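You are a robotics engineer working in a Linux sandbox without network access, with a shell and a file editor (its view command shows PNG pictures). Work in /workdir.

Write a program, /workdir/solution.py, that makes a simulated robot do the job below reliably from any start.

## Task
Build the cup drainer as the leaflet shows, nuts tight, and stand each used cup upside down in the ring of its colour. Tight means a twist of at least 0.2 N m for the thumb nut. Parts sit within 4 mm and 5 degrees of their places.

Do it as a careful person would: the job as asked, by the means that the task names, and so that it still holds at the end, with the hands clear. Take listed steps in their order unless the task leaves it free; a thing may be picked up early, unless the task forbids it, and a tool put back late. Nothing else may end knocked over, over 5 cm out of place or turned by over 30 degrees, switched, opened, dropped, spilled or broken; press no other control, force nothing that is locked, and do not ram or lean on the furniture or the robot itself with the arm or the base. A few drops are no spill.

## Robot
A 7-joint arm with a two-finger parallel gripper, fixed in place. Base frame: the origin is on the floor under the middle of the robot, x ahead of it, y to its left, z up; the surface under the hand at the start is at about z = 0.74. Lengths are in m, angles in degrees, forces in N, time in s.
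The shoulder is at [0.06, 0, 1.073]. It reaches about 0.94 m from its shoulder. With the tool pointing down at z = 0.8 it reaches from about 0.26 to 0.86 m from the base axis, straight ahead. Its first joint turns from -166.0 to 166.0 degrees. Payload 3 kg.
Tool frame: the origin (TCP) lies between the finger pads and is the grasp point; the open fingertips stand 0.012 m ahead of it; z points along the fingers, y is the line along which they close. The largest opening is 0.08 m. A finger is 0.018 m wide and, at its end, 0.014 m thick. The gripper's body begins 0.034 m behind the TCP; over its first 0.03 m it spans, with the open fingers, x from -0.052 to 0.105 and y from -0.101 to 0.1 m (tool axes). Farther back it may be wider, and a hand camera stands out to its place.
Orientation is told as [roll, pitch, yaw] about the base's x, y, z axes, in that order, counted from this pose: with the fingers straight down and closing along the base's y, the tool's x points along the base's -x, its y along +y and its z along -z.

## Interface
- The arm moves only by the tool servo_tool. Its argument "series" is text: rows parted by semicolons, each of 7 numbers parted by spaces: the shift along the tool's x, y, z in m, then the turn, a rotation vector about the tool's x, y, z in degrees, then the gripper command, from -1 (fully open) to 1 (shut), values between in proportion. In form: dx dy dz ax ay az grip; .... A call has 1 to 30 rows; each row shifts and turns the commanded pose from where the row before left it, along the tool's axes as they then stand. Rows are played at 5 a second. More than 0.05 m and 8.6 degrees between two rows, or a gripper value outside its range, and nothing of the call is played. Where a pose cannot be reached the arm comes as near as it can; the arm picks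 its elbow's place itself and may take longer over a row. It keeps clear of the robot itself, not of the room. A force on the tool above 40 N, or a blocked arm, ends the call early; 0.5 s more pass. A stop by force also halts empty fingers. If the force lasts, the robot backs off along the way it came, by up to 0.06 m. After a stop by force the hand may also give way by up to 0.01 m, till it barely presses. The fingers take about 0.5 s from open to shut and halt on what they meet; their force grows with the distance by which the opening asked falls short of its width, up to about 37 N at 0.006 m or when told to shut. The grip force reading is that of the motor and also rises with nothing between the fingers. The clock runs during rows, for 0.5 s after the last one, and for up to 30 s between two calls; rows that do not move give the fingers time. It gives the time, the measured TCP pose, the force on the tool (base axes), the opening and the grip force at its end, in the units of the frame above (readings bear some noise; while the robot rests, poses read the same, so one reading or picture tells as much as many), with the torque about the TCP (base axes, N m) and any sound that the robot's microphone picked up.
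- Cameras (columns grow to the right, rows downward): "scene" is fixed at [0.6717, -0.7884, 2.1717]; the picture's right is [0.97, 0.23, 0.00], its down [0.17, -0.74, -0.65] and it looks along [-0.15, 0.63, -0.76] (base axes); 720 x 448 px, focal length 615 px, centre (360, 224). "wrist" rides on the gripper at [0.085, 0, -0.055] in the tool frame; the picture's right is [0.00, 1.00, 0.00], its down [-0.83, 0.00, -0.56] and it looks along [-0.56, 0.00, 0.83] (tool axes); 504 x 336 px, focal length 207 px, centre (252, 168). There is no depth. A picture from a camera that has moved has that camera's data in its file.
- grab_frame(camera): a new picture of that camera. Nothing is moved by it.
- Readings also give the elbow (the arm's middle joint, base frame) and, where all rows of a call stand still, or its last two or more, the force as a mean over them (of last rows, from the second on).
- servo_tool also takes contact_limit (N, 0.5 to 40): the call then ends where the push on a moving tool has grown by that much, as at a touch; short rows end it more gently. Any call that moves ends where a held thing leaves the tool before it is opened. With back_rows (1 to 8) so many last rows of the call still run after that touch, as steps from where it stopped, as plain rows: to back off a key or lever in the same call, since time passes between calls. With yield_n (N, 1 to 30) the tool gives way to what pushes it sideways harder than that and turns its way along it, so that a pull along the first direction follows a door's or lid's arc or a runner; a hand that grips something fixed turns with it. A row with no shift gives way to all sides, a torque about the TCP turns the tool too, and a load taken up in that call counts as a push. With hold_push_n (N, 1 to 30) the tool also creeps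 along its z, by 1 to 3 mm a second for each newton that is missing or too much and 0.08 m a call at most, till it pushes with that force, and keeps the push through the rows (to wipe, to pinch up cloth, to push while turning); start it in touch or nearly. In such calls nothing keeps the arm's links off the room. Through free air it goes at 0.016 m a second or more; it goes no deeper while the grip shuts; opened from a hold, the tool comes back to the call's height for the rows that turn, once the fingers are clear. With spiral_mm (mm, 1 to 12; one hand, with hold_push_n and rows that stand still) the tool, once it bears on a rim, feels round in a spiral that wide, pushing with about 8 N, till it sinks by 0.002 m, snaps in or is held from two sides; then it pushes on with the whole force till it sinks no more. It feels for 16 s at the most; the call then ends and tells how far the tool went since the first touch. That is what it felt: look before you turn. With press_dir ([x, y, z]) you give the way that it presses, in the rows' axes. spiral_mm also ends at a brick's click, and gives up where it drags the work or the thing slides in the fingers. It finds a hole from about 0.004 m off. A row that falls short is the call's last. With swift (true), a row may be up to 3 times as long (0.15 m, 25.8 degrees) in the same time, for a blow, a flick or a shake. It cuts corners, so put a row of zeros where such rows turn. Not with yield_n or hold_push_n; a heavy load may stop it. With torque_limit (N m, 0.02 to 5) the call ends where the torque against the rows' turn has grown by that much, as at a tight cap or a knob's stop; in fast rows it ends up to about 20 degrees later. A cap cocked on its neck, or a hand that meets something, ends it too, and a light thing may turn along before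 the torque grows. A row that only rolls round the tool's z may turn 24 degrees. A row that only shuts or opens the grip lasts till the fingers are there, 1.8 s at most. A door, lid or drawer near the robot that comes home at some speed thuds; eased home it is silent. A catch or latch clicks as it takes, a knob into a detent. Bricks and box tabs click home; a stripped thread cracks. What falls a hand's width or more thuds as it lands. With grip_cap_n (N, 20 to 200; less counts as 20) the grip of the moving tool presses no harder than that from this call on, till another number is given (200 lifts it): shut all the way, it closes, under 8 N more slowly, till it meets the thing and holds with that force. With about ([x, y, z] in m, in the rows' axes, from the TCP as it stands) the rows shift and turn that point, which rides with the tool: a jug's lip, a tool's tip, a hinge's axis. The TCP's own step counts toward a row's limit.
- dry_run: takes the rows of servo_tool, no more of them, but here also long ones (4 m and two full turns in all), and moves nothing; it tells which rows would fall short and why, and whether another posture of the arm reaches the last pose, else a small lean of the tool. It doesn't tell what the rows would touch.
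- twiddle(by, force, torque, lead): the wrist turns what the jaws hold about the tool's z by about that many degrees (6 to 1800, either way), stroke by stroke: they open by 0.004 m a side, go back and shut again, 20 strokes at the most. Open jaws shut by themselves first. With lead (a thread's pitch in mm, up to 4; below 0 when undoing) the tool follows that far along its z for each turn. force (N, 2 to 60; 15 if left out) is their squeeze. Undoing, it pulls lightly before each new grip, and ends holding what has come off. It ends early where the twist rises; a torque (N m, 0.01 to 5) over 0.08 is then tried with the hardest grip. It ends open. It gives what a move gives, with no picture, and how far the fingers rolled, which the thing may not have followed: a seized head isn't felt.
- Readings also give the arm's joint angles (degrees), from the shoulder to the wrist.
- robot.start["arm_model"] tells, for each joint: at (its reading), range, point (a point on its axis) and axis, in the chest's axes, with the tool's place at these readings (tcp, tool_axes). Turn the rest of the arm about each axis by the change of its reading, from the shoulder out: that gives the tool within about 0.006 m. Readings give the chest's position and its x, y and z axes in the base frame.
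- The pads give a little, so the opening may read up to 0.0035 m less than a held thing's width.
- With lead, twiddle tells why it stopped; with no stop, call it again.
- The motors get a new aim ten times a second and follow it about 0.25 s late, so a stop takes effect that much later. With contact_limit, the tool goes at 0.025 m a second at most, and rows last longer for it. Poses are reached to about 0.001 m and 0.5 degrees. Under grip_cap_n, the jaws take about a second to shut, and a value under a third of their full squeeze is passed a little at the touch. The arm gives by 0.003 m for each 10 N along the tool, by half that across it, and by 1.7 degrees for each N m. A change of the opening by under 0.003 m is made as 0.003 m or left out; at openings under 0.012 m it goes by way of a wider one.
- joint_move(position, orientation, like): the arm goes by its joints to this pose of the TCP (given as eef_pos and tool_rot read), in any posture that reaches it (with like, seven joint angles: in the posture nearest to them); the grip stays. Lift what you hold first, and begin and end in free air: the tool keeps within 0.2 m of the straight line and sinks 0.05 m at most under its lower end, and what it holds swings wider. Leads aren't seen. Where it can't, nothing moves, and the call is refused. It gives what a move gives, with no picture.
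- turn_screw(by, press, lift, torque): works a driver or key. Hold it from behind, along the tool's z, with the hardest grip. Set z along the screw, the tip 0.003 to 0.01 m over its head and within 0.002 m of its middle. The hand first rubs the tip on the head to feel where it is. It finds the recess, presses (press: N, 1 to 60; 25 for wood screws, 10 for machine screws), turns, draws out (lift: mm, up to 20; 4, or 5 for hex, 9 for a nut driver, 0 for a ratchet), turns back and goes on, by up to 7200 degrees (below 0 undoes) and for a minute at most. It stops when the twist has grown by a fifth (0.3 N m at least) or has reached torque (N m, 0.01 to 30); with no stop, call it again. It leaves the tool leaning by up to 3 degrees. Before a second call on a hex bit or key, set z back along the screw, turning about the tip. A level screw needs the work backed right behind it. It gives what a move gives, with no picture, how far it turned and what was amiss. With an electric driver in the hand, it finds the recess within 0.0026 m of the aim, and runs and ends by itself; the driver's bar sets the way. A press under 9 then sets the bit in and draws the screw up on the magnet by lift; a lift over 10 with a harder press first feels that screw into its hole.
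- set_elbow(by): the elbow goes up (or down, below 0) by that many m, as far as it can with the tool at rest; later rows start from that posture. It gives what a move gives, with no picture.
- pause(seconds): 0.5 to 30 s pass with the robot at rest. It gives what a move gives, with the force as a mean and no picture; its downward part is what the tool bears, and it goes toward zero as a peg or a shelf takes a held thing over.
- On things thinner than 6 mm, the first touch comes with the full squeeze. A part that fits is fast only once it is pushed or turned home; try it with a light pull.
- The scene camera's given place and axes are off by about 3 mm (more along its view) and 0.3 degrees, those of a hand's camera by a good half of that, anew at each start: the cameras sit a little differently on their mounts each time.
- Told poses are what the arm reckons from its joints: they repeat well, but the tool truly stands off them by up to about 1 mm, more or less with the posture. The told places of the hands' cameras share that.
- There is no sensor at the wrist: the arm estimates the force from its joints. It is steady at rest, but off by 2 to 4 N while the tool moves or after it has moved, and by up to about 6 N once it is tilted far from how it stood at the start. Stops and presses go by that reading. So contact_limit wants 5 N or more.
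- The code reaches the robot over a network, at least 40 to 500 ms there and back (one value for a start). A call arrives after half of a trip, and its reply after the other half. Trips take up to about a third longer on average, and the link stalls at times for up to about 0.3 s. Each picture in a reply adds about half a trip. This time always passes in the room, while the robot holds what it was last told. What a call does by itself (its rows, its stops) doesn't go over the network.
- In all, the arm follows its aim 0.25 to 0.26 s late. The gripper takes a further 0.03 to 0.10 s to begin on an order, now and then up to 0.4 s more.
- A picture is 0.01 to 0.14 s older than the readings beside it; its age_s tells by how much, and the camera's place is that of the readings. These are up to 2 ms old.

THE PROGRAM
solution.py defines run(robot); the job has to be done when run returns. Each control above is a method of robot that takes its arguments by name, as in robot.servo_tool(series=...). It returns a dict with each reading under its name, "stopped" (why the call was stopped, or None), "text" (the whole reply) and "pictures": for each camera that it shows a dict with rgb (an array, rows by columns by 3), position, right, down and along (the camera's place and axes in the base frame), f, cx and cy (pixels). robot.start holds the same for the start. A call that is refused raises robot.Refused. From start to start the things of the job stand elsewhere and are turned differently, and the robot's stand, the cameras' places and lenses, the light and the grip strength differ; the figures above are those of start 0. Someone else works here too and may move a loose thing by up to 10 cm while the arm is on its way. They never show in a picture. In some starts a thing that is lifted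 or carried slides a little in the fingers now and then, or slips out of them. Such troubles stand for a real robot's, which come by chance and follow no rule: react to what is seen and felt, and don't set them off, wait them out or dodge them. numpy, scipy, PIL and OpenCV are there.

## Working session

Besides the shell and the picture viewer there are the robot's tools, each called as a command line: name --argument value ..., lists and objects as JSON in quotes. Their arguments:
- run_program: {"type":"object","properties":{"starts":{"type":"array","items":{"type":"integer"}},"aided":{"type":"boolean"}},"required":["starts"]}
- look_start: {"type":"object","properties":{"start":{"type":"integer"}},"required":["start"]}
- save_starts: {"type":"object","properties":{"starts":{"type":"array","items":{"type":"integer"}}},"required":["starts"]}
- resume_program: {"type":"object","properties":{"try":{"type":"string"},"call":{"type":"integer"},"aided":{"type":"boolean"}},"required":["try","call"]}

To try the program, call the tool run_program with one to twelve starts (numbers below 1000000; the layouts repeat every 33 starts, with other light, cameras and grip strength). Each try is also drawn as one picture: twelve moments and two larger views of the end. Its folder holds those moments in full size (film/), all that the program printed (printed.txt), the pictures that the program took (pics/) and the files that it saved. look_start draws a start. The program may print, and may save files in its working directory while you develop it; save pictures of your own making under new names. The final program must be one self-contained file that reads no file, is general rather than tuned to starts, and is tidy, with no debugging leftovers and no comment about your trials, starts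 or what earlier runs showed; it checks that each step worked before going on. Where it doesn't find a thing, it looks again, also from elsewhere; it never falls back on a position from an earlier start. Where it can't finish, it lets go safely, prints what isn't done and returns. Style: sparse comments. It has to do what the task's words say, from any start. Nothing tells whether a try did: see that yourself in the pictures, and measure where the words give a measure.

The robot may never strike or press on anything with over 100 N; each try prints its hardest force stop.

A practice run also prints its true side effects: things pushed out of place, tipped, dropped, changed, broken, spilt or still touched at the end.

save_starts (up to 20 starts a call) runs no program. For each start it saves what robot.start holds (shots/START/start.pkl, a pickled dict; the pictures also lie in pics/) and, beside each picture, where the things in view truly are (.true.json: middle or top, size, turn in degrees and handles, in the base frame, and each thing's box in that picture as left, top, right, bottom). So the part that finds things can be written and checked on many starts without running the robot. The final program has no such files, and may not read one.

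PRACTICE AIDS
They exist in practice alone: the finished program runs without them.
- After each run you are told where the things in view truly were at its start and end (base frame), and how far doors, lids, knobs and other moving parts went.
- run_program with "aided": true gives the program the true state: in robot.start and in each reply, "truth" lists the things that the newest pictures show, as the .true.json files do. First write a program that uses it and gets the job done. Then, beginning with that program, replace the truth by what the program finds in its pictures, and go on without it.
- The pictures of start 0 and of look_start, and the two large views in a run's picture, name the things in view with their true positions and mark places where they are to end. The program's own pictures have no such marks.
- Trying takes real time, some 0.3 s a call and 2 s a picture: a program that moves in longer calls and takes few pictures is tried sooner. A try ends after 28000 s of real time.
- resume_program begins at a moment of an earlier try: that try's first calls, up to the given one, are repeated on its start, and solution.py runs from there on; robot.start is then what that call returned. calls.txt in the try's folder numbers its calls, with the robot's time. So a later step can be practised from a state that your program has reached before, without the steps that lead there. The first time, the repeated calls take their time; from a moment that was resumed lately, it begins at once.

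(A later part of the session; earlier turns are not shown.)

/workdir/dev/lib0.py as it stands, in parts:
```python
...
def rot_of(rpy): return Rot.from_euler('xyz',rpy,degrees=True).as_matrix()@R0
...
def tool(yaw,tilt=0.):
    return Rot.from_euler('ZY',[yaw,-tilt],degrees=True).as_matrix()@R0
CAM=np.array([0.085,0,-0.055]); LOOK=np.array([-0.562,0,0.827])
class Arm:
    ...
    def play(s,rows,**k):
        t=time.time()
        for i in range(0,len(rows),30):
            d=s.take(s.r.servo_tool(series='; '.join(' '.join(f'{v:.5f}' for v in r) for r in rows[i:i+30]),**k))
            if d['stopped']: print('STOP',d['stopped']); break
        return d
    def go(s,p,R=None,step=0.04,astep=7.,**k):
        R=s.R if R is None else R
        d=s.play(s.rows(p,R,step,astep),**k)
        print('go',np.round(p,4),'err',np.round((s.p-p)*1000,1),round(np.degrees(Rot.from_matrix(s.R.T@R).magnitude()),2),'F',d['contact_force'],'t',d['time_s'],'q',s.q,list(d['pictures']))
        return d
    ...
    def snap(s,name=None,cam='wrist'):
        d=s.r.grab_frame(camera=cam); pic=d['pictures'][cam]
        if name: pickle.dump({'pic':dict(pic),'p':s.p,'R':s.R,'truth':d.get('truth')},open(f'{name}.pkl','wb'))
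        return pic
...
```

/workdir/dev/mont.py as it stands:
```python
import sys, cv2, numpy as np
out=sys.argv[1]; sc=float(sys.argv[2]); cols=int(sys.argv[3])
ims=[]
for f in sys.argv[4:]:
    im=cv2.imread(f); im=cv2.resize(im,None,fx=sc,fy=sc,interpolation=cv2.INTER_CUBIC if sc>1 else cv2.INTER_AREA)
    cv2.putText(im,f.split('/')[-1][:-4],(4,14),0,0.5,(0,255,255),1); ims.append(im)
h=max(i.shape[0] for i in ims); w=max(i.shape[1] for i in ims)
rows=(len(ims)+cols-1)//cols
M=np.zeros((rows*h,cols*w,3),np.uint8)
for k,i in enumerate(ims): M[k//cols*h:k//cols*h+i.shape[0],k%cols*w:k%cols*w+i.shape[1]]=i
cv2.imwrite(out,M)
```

```bash
cd /workdir; P=runs/004_start8/pics; python3 dev/mont.py view/m.png 1.9 2 $P/004_wrist.png $P/007_wrist.png $P/011_wrist.png $P/009_wrist.png;  python3 dev/mont.py view/m2.png 1.6 2 $P/015_wrist.png $P/017_wrist.png $P/021_wrist.png $P/023_wrist.png
```

```text
(no output)
```

View /workdir/view/m.png

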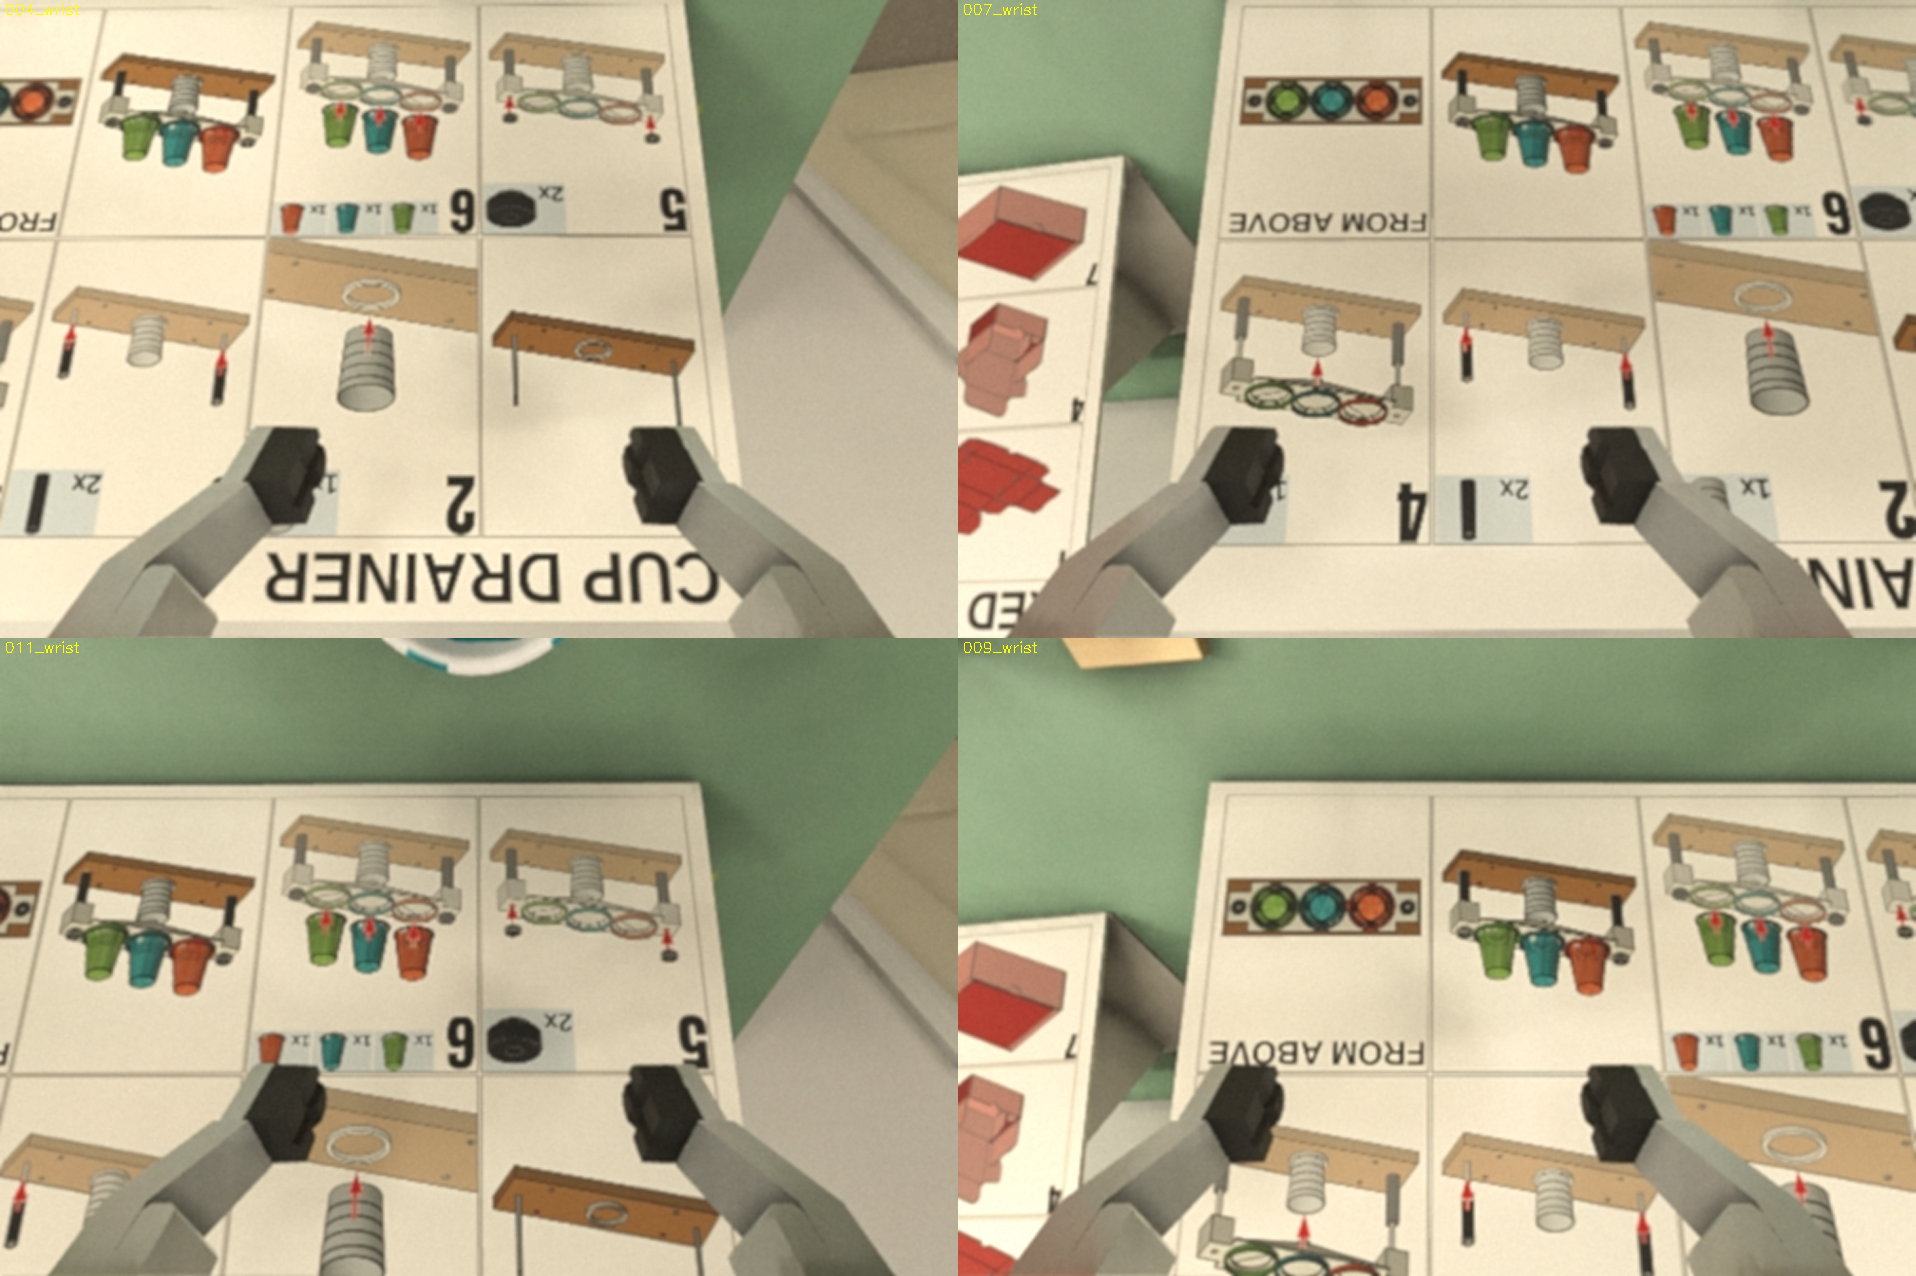

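View /workdir/view/m2.png

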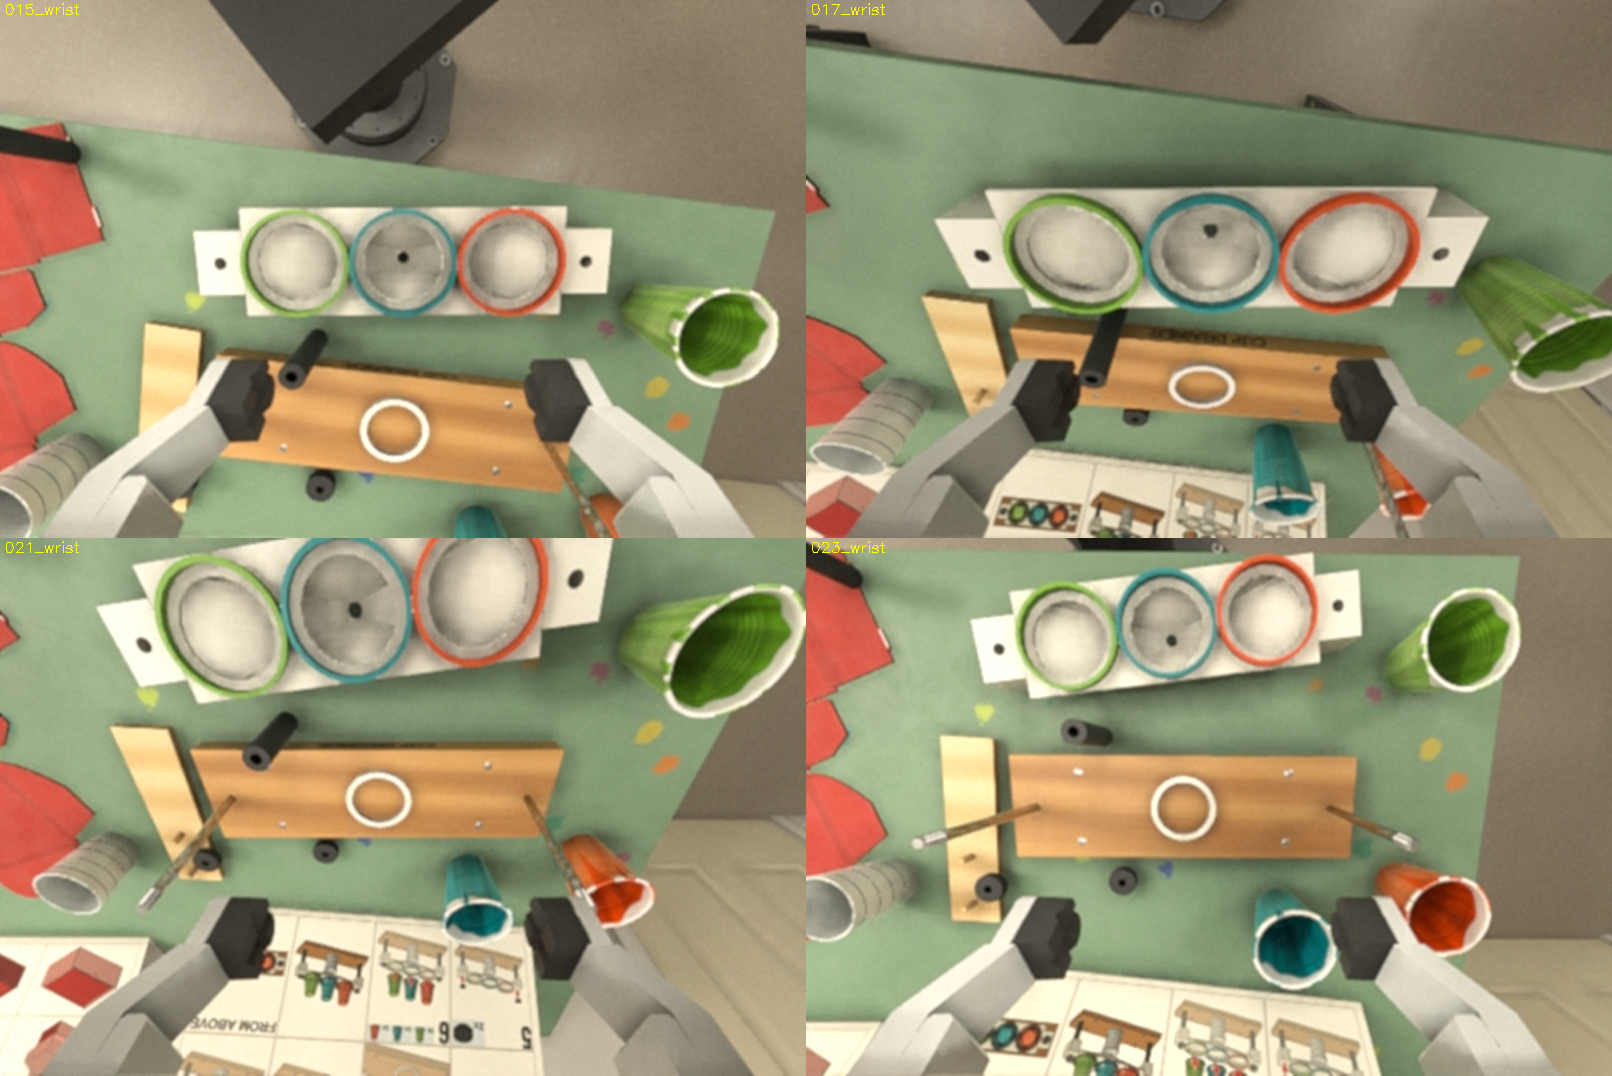

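```bash
cd /workdir; python3 - <<'E'
import cv2, numpy as np
P='runs/004_start8/pics/'
def crop(f,x0,y0,x1,y1,s=5):
    im=cv2.imread(P+f)[y0:y1,x0:x1]
    im=cv2.rotate(im,cv2.ROTATE_180)
    im=cv2.resize(im,(620,460),interpolation=cv2.INTER_LANCZOS4)
    b=cv2.GaussianBlur(im,(0,0),5); return cv2.addWeighted(im,1.8,b,-0.8,0)
a=[crop('004_wrist.png',250,140,380,236),crop('004_wrist.png',130,125,260,221),crop('007_wrist.png',125,135,255,231),crop('009_wrist.png',245,100,375,196),crop('009_wrist.png',130,100,260,196),crop('011_wrist.png',250,85,380,181)]
cv2.imwrite('view/m.png',np.vstack([np.hstack(a[:2]),np.hstack(a[2:4]),np.hstack(a[4:])]))
E
```

```text
(no output)
```

View /workdir/view/m.png

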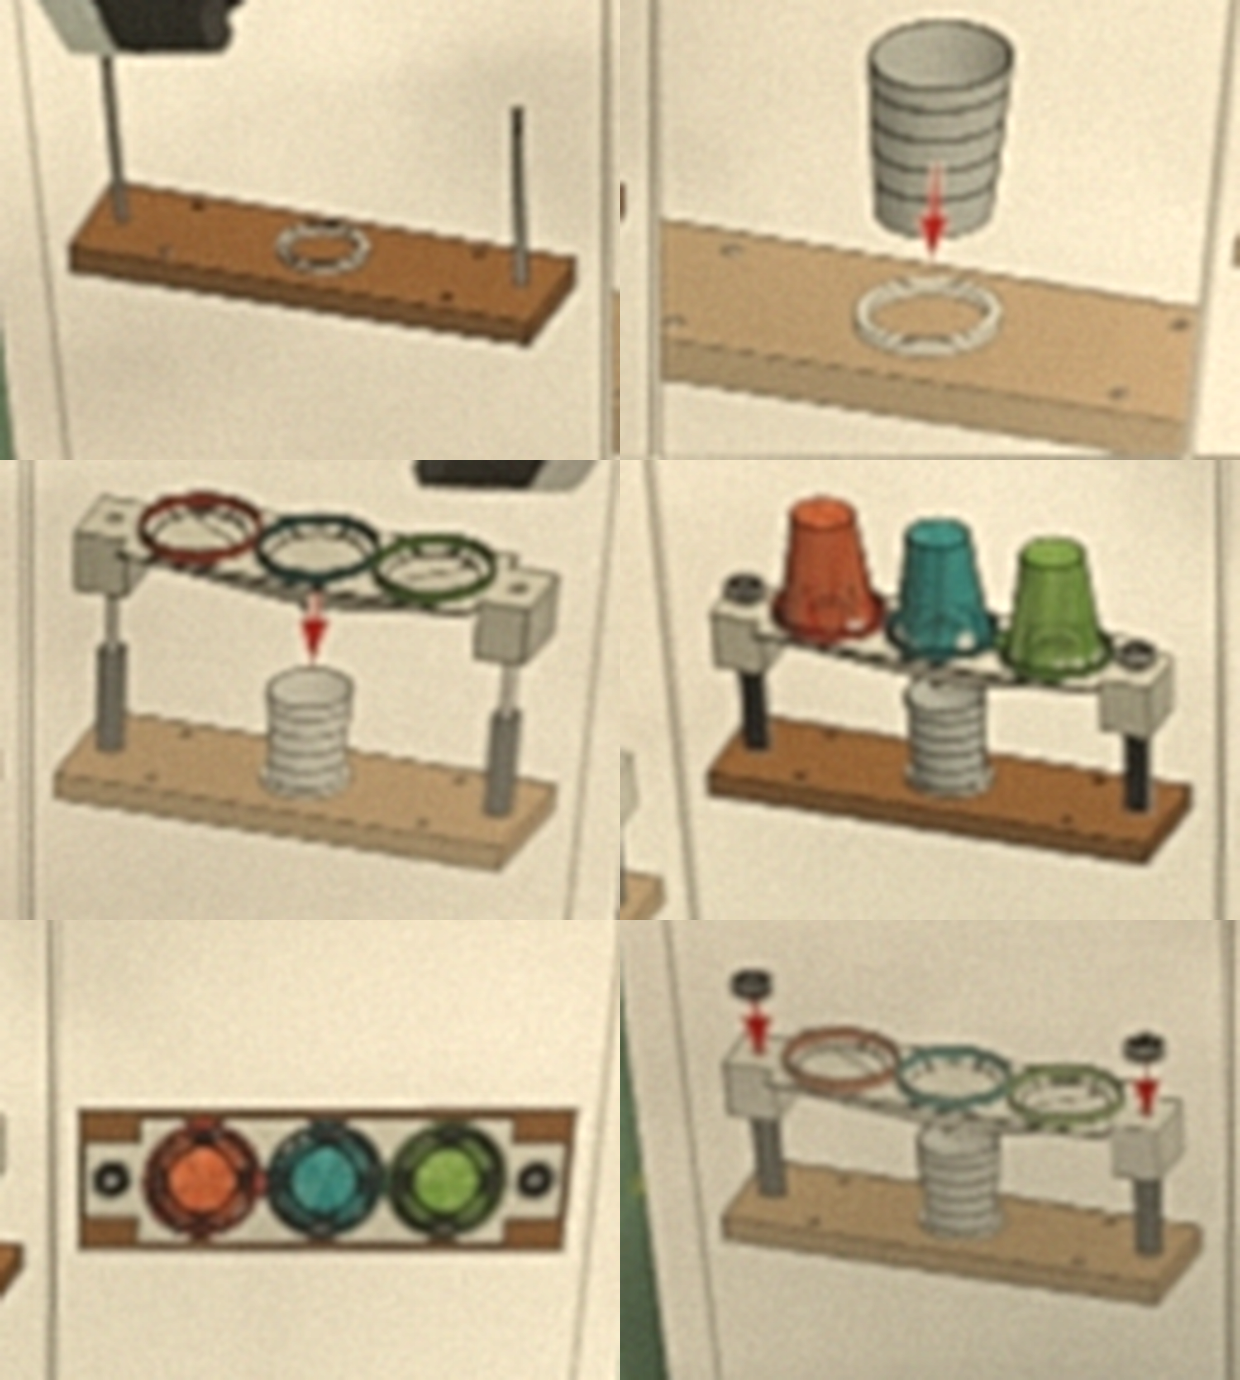

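```bash
cd /workdir; python3 - <<'E'
import pickle, numpy as np, cv2
from PIL import Image
ims=[]
for s in range(33):
    d=pickle.load(open(f'shots/{s}/start.pkl','rb'))
    im=d['pictures']['wrist']['rgb']; g=cv2.cvtColor(im,cv2.COLOR_RGB2GRAY).astype(np.float32)
    print(s, round(float(np.percentile(np.abs(cv2.Laplacian(g,-1)),99)),1), im[290:310,80:100].mean((0,1)).round(), end=' | ')
    if s in (0,2,5,7,13,16,22,24,25,26,29,31):
        im=im.copy(); cv2.putText(im,str(s),(5,25),0,0.9,(255,255,0),2); ims.append(im)
Image.fromarray(np.vstack([np.hstack(ims[i:i+3]) for i in (0,3,6,9)])).save('view/m.png')
E
```

```text
0 230.0 [126. 128. 120.] | 1 63.0 [164. 157. 152.] | 2 110.0 [201. 205. 196.] | 3 252.0 [159. 161. 150.] | 4 96.0 [146. 150. 148.] | 5 181.0 [194. 195. 188.] | 6 53.0 [159. 166. 157.] | 7 82.0 [119. 127. 131.] | 8 49.0 [155. 151. 135.] | 9 157.0 [172. 171. 161.] | 10 190.0 [127. 136. 147.] | 11 47.0 [214. 214. 205.] | 12 69.0 [124. 114. 107.] | 13 53.0 [154. 159. 156.] | 14 91.0 [191. 184. 173.] | 15 163.0 [122. 127. 125.] | 16 178.0 [105. 104. 103.] | 17 60.0 [118. 117. 109.] | 18 36.0 [ 99. 105. 105.] | 19 202.0 [126. 131. 137.] | 20 49.0 [162. 166. 165.] | 21 193.0 [123. 126. 125.] | 22 110.0 [105. 102.  93.] | 23 84.0 [157. 168. 167.] | 24 95.0 [92. 92. 86.] | 25 39.0 [142. 139. 126.] | 26 109.0 [164. 169. 168.] | 27 36.0 [122. 128. 126.] | 28 64.0 [136. 137. 131.] | 29 107.0 [117. 125. 133.] | 30 193.0 [164. 166. 157.] | 31 91.0 [119. 122. 112.] | 32 42.0 [210. 200. 194.] | 
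```

View /workdir/view/m.png

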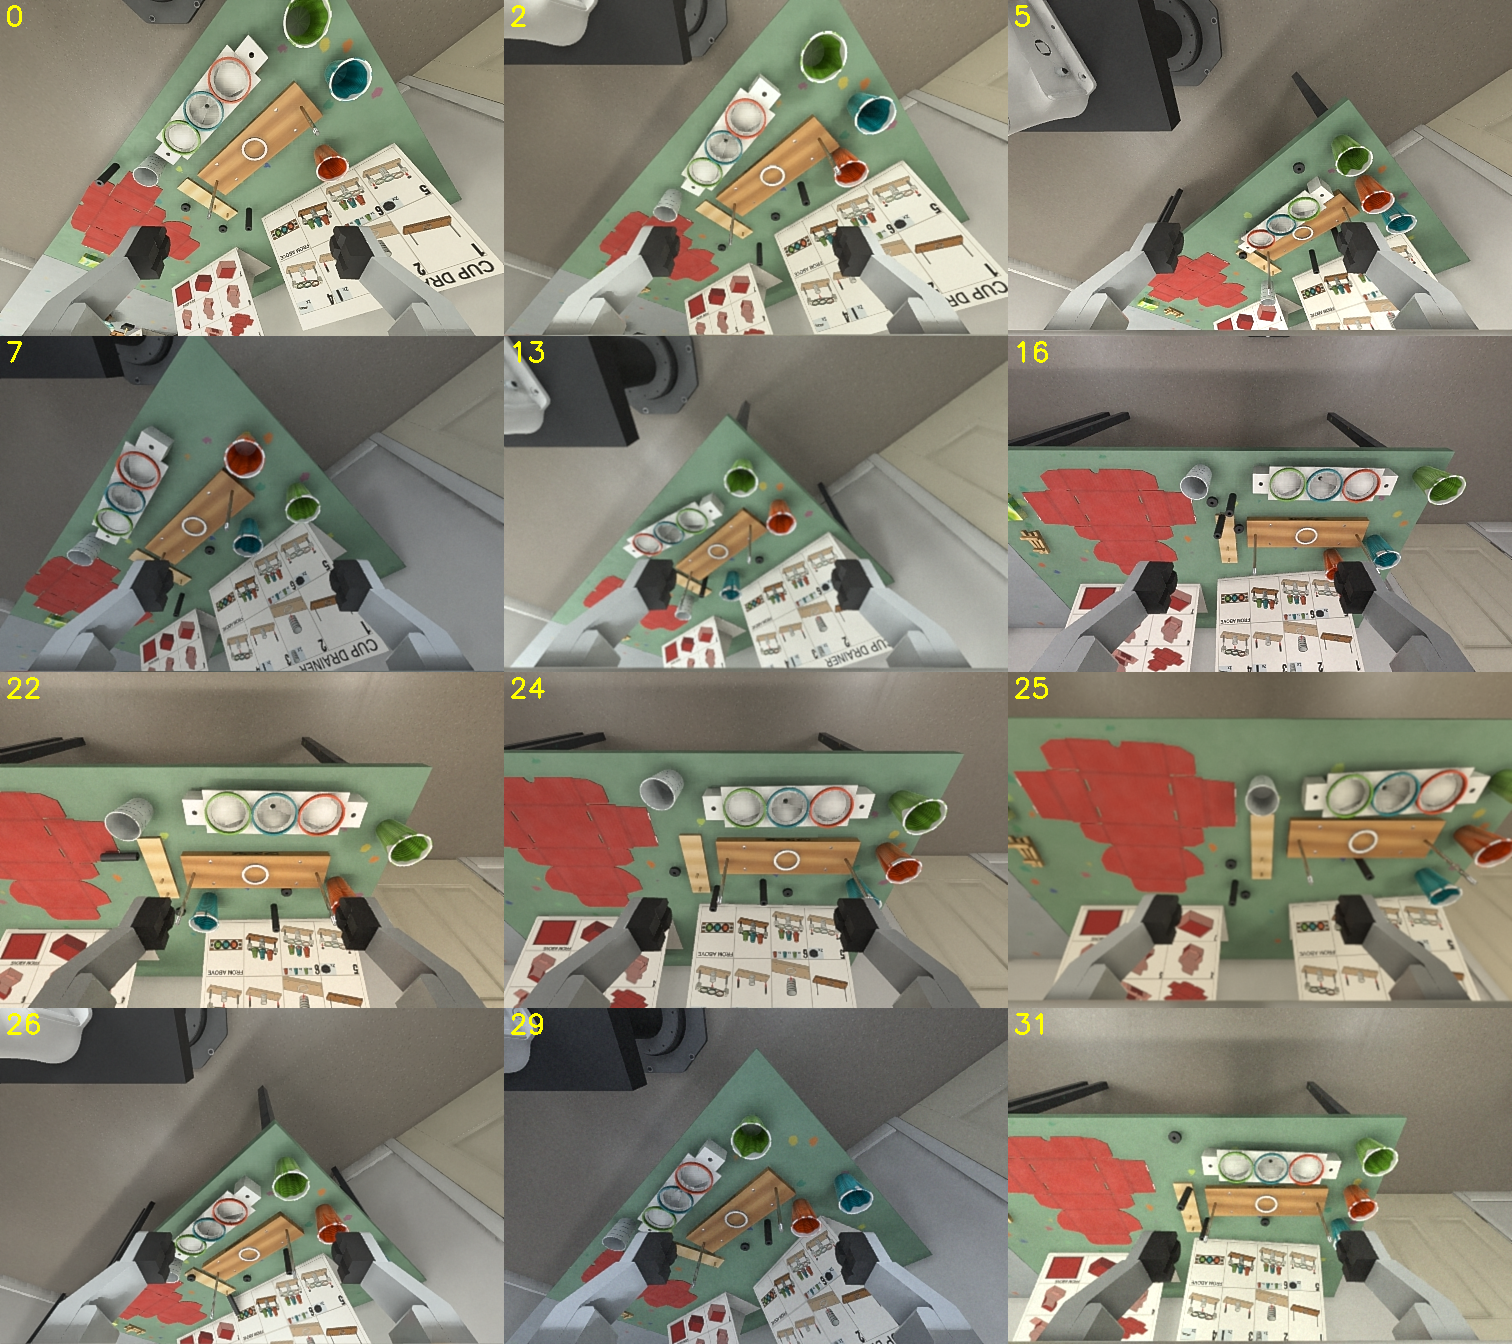

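```bash
cd /workdir; cat > dev/geo.py <<'E'
import numpy as np, pickle, cv2, json
def load(f):
    d=pickle.load(open(f,'rb')); return d
def proj(pic,P):
    P=np.asarray(P,float); d=P-pic['position']; z=d@pic['along']
    return np.stack([pic['cx']+pic['f']*(d@pic['right'])/z, pic['cy']+pic['f']*(d@pic['down'])/z],-1)
def ray(pic,uv):
    uv=np.asarray(uv,float)
    return pic['along']+((uv[...,:1]-pic['cx'])*pic['right']+(uv[...,1:]-pic['cy'])*pic['down'])/pic['f']
def hit(pic,uv,z):
    r=ray(pic,uv); return pic['position']+r*((z-pic['position'][2])/r[...,2:])
E
python3 - <<'E'
import sys; sys.path.insert(0,'dev')
from geo import *
from lib0 import *
for s in range(33):
    d=load(f'shots/{s}/start.pkl'); w=d['pictures']['wrist']; R=rot_of(d['tool_rot']); p=np.array(d['eef_pos'])
    c=R.T@(w['position']-p)
    g=w['rgb'].astype(np.float32).mean(2)
    out=[]
    for sy,x0 in ((-1,152),(1,348)):
        col=g[205:245,x0-5:x0+5].mean(1); k=np.argmin(np.diff(col)); out.append(205+k+1)
    uv=proj(w,p+R@np.array([0.009,-0.045,0.012]))
    if s<14: print(s,np.round(c*1000,1),out,np.round(uv,1))
d=load('shots/3/start.pkl'); w=d['pictures']['wrist']
print(hit(w,[[252,150]],0.756))
cv2.imwrite('view/m.png',cv2.resize(w['rgb'][...,::-1],None,fx=2,fy=2,interpolation=cv2.INTER_CUBIC))
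E
```

```text
0 [ 83.4   0.7 -55.8] [np.int64(226), np.int64(226)] [155.3 217.5]
1 [ 85.1  -1.3 -55.6] [np.int64(227), np.int64(227)] [160.4 220.2]
2 [ 83.7   1.  -55.8] [np.int64(207), np.int64(226)] [154.9 218. ]
3 [ 84.4   1.6 -55.8] [np.int64(222), np.int64(221)] [153.9 219. ]
4 [ 86.6   0.1 -55.5] [np.int64(229), np.int64(228)] [158.4 222. ]
5 [ 86.6   0.7 -55.9] [np.int64(224), np.int64(222)] [157.3 221.8]
6 [ 83.8   0.1 -55.8] [np.int64(225), np.int64(224)] [156.7 218. ]
7 [ 86.3   0.8 -55.7] [np.int64(224), np.int64(224)] [156.8 221.8]
8 [ 86.1  -0.3 -55.7] [np.int64(225), np.int64(225)] [159.2 221. ]
9 [ 84.1   0.8 -55.9] [np.int64(207), np.int64(222)] [155.7 218.3]
10 [ 86.1  -1.3 -55.6] [np.int64(228), np.int64(228)] [160.6 221.4]
11 [ 86.2   1.2 -56. ] [np.int64(231), np.int64(225)] [156.  220.9]
12 [ 84.1   0.7 -55.7] [np.int64(223), np.int64(223)] [155.7 218.2]
13 [ 83.8  -0.2 -55.5] [np.int64(223), np.int64(223)] [157.3 218.8]
[[0.44736141 0.37533491 0.756     ]]
```

View /workdir/view/m.png

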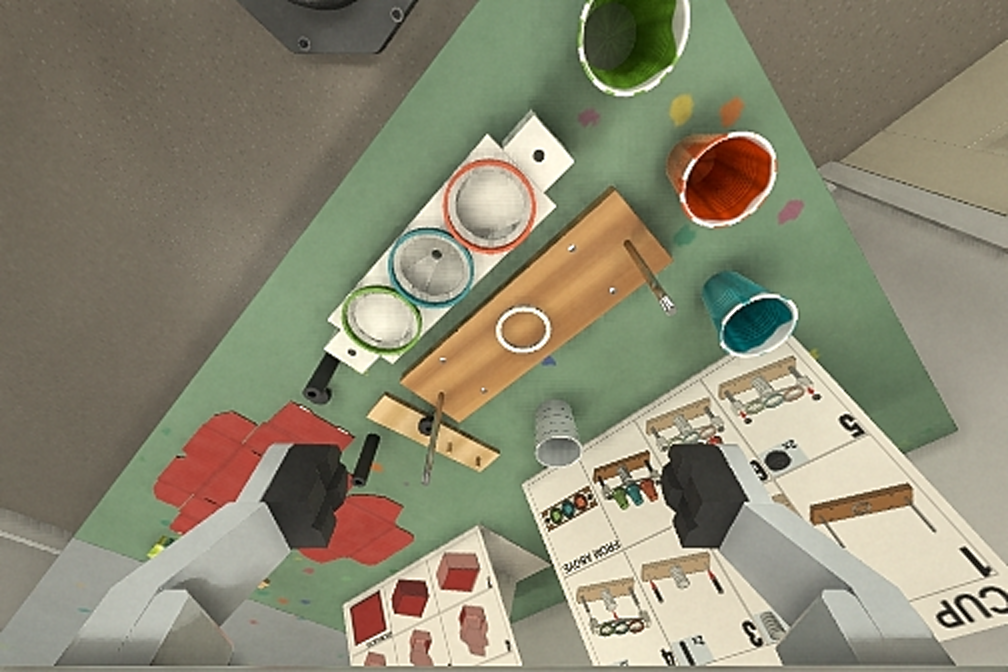

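```bash
cd /workdir; cat dev/lib0.py > solution.py; cat >> solution.py <<'E'
def run(robot):
    a=Arm(robot)
    T={}
    for t in robot.start['truth']: T.setdefault(t['name'],[]).append(np.array(t['centre']))
    yaw=45
    b=np.array([0.483,0.381,0.756]); u=np.array([0.707,-0.707,0]); n=np.array([0.707,0.707,0])
    def look(t,d,y,tilt,name):
        R=tool(y,tilt); p=np.array(t)-R@(CAM+d*LOOK)
        a.go([a.p[0],a.p[1],max(a.p[2],1.0)]); a.go([p[0],p[1],max(p[2],1.0)],R); a.go(p,R); a.play([[0,0,0,0,0,0,-1]]*2); a.snap(name)
    look(b,0.33,45,-25,'b0')
    look(b,0.33,135,-20,'b1')
    look(b,0.33,-45,-20,'b2')
    look(b+[0,0,0.05],0.3,45,15,'b3')
    look(b-u*0.14+[0,0,0.16],0.14,45,0,'r0')
    look(b+u*0.14+[0,0,0.16],0.14,45,0,'r1')
    h=T['drain hopper'][0]+[0,0,0.025]
    look(h,0.21,45,-30,'h0')
    look(h,0.16,45,0,'h1')
    look(h-u*0.11,0.16,45,0,'h2')
    look(h-u*0.11,0.16,-45,-20,'h3')
    look(h,0.25,45,25,'h4')
    look(T['used green cup'][0],0.18,60,15,'c0')
    look(T['used green cup'][0],0.19,60,-30,'c1')
    look(T['catch beaker'][0],0.22,45,-20,'k0')
    look(T['thumb nut'][0],0.2,0,-10,'n0')
    look(T['spacer tube'][0],0.18,0,0,'s0')
    a.go([0.4,0.3,1.1],tool(45))
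    a.snap('scene',cam='scene')
E
```

```text
(no output)
```

run_program --starts '[3]' --aided true

```text
start 3: the program ran to its end; ended at 107 s after 82 calls; force stops 0; side effects: none; picture: runs/005_start3/film.png
truly, at the start (base frame, m): catch beaker middle [0.632, 0.442, 0.775], turned -157.0 degrees; drain hopper middle [0.397, 0.304, 0.765], turned -44.0 degrees; spacer tube middle [0.532, 0.165, 0.777], turned -55.0 degrees; spacer tube middle [0.684, 0.186, 0.777], turned 48.0 degrees; used orange cup middle [0.308, 0.548, 0.78], turned -140.0 degrees; used teal cup middle [0.442, 0.617, 0.78], turned -94.0 degrees; used green cup middle [0.214, 0.458, 0.78], turned 122.0 degrees; thumb nut middle [0.639, 0.274, 0.757], turned 152.0 degrees; thumb nut middle [0.591, 0.135, 0.747], turned -44.0 degrees
truly, at the end (base frame, m): catch beaker middle [0.632, 0.442, 0.775], turned -157.0 degrees; drain hopper middle [0.397, 0.304, 0.765], turned -44.0 degrees; spacer tube middle [0.532, 0.165, 0.777], turned -55.0 degrees; spacer tube middle [0.684, 0.186, 0.777], turned 48.0 degrees; used orange cup middle [0.308, 0.548, 0.78], turned -140.0 degrees; used teal cup middle [0.442, 0.617, 0.78], turned -94.0 degrees; used green cup middle [0.214, 0.458, 0.78], turned 122.0 degrees; thumb nut middle [0.639, 0.274, 0.757], turned 152.0 degrees; thumb nut middle [0.591, 0.135, 0.747], turned -44.0 degrees; peg board middle [0.67, 0.278, 0.753], turned -38.0 degrees
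truly, parts that move: red mailer left inner wall turns from 90 (shut) to 0 (open) degrees: 0 at the start, 0 to 0 on the way, 0 at the end; red mailer left wall top turns from 90 (shut) to 0 (open) degrees: 0 at the start, 0 to 0 on the way, 0 at the end; red mailer left back ear turns from 90 (shut) to 0 (open) degrees: 0 at the start, 0 to 0 on the way, 0 at the end; red mailer left outer wall turns from 90 (shut) to 0 (open) degrees: -0 at the start, -0 to -0 on the way, -0 at the end; red mailer left lid wing turns from 90 (shut) to 0 (open) degrees: 0 at the start, 0 to 0 on the way, 0 at the end; red mailer left front ear turns from 90 (shut) to 0 (open) degrees: -0 at the start, -0 to -0 on the way, -0 at the end
.8643] err [ 0.5  0.2 -0.6] 0.53 F [2.0, 2.3, 1.3] t 62.6 q [ 75.7   9.1 -25.  143.5  45.2  34.4  56.4] []
go [0.3349 0.3667 1.    ] err [ 1.2 -0.9  0.6] 0.1 F [1.5, 1.2, -0.9] t 65.4 q [ 76.7 -11.3 -29.  142.3  19.4  48.   79.7] []
go [0.3161 0.2231 1.    ] err [-0.4  0.9 -0.5] 0.37 F [-0.8, 1.7, 1.7] t 68.8 q [ 71.6 -52.9 -44.8 173.8 -57.   35.   31.8] []
go [0.3161 0.2231 0.9041] err [-0.2  0.4 75.4] 0.33 F [0.5, 1.4, 1.6] t 69.7 q [ 75.8 -52.  -52.1 173.7 -66.4  34.4  37.4] []
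go [0.316  0.2234 1.    ] err [-0.2  0.3  0. ] 0.1 F [2.3, 2.3, 1.2] t 72.0 q [ 75.7 -56.1 -48.9 173.  -61.6  39.1  35. ] []
go [0.194  0.4234 1.    ] err [ 1.6  0.1 -0.1] 0.12 F [0.5, 1.9, 2.7] t 74.7 q [117.8 -24.7 -47.3 152.  -37.2  35.5  39.8] []
go [0.194  0.4234 0.8665] err [-1.5  0.4 -0.1] 0.22 F [1.9, 0.1, 1.4] t 77.0 q [121.5   6.4 -46.  157.1   5.    3.9  11.2] []
go [0.193  0.4235 1.    ] err [ 0.1  0.  -0.7] 0.0 F [0.7, 0.9, -0.1] t 79.9 q [117.6 -24.6 -46.9 152.2 -37.5  35.4  40.2] []
go [0.2301 0.4859 1.    ] err [-0.8  1.7  0.2] 0.14 F [2.3, -1.0, 0.3] t 82.0 q [119.   28.6 -57.9 103.2  22.8  93.2  -7.6] []
go [0.2301 0.4859 0.8793] err [ 1.3 -0.9 -0.4] 0.2 F [1.7, -1.4, -0.1] t 83.5 q [114.4  39.  -51.3 108.   30.5  81.3 -12.3] []
go [0.2311 0.4851 1.    ] err [-0.3 -0.2  0.7] 0.1 F [2.9, -0.5, 0.0] t 86.3 q [119.   27.8 -57.8 104.   22.1  92.6  -7.2] []
go [0.637 0.447 1.   ] err [-22.4   1.   -1.6] 1.26 F [2.6, 0.9, 0.5] t 89.4 q [ 50.7  67.2 -43.3  26.4  34.1 112.8 -14.2] []
go [0.637  0.447  0.9075] err [-1.6 -0.1 -0. ] 0.14 F [2.5, 0.3, 1.1] t 90.9 q [ 47.8  72.7 -34.4  27.7  28.5 103.7 -12.8] []
go [0.6352 0.4471 1.    ] err [ -0.8  -1.5 -72.3] 0.1 F [3.0, 0.6, 0.1] t 93.5 q [ 44.3  69.2 -20.4  28.2  15.7 104.  -10.4] []
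go [0.6312 0.274  1.    ] err [-0.3  0.1 -0.4] 0.14 F [2.4, 0.8, 0.2] t 96.0 q [ 56.3  28.9 -38.3  94.1  21.8  73.6  11.9] []
go [0.6312 0.274  0.8705] err [-0.4  0.  -0.6] 0.14 F [2.9, 0.9, -0.2] t 97.7 q [ 53.7  39.1 -33.9  98.6  28.7  60.8   7.4] []
go [0.6307 0.2742 1.    ] err [-0.2  0.5  1.2] 0.1 F [1.2, 1.6, 1.0] t 100.4 q [ 56.6  28.8 -38.6  94.2  21.8  73.7  12. ] []
go [0.5158 0.165  1.    ] err [ 0.1  0.2 -1.3] 0.33 F [-0.1, 2.1, 1.0] t 102.0 q [ 65.1  -7.6 -44.9 136.4  -6.7  49.   24.8] []
go [0.5158 0.165  0.8709] err [ 0.1 -1.5  0. ] 0.17 F [0.6, 1.9, 1.8] t 103.5 q [ 65.   13.6 -43.3 140.1  18.1  31.1   6.7] []
go [0.4 0.3 1.1] err [1.4 1.1 0.7] 0.36 F [1.8, -0.1, -0.6] t 107.1 q [ 78.7 -21.  -34.  132.5 -12.9  65.8   7.3] []
```

```bash
cd /workdir; cat > dev/pk.py <<'E'
import sys, cv2, numpy as np, pickle
out=sys.argv[1]; sc=float(sys.argv[2]); cols=int(sys.argv[3]); D=sys.argv[4]
ims=[]
for f in sys.argv[5:]:
    im=pickle.load(open(f'{D}/{f}.pkl','rb'))['pic']['rgb'][...,::-1]; im=cv2.resize(im,None,fx=sc,fy=sc,interpolation=cv2.INTER_CUBIC if sc>1 else cv2.INTER_AREA)
    cv2.putText(im,f,(4,14),0,0.5,(0,255,255),1); ims.append(im)
h=max(i.shape[0] for i in ims); w=max(i.shape[1] for i in ims)
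rows=(len(ims)+cols-1)//cols
M=np.zeros((rows*h,cols*w,3),np.uint8)
for k,i in enumerate(ims): M[k//cols*h:k//cols*h+i.shape[0],k%cols*w:k%cols*w+i.shape[1]]=i
cv2.imwrite(out,M)
E
python3 dev/pk.py view/m.png 1.5 2 runs/005_start3 h0 h1 h2 h3 h4 c0; python3 dev/pk.py view/m2.png 1.5 2 runs/005_start3 b0 b1 r0 r1 n0 s0
```

```text
(no output)
```

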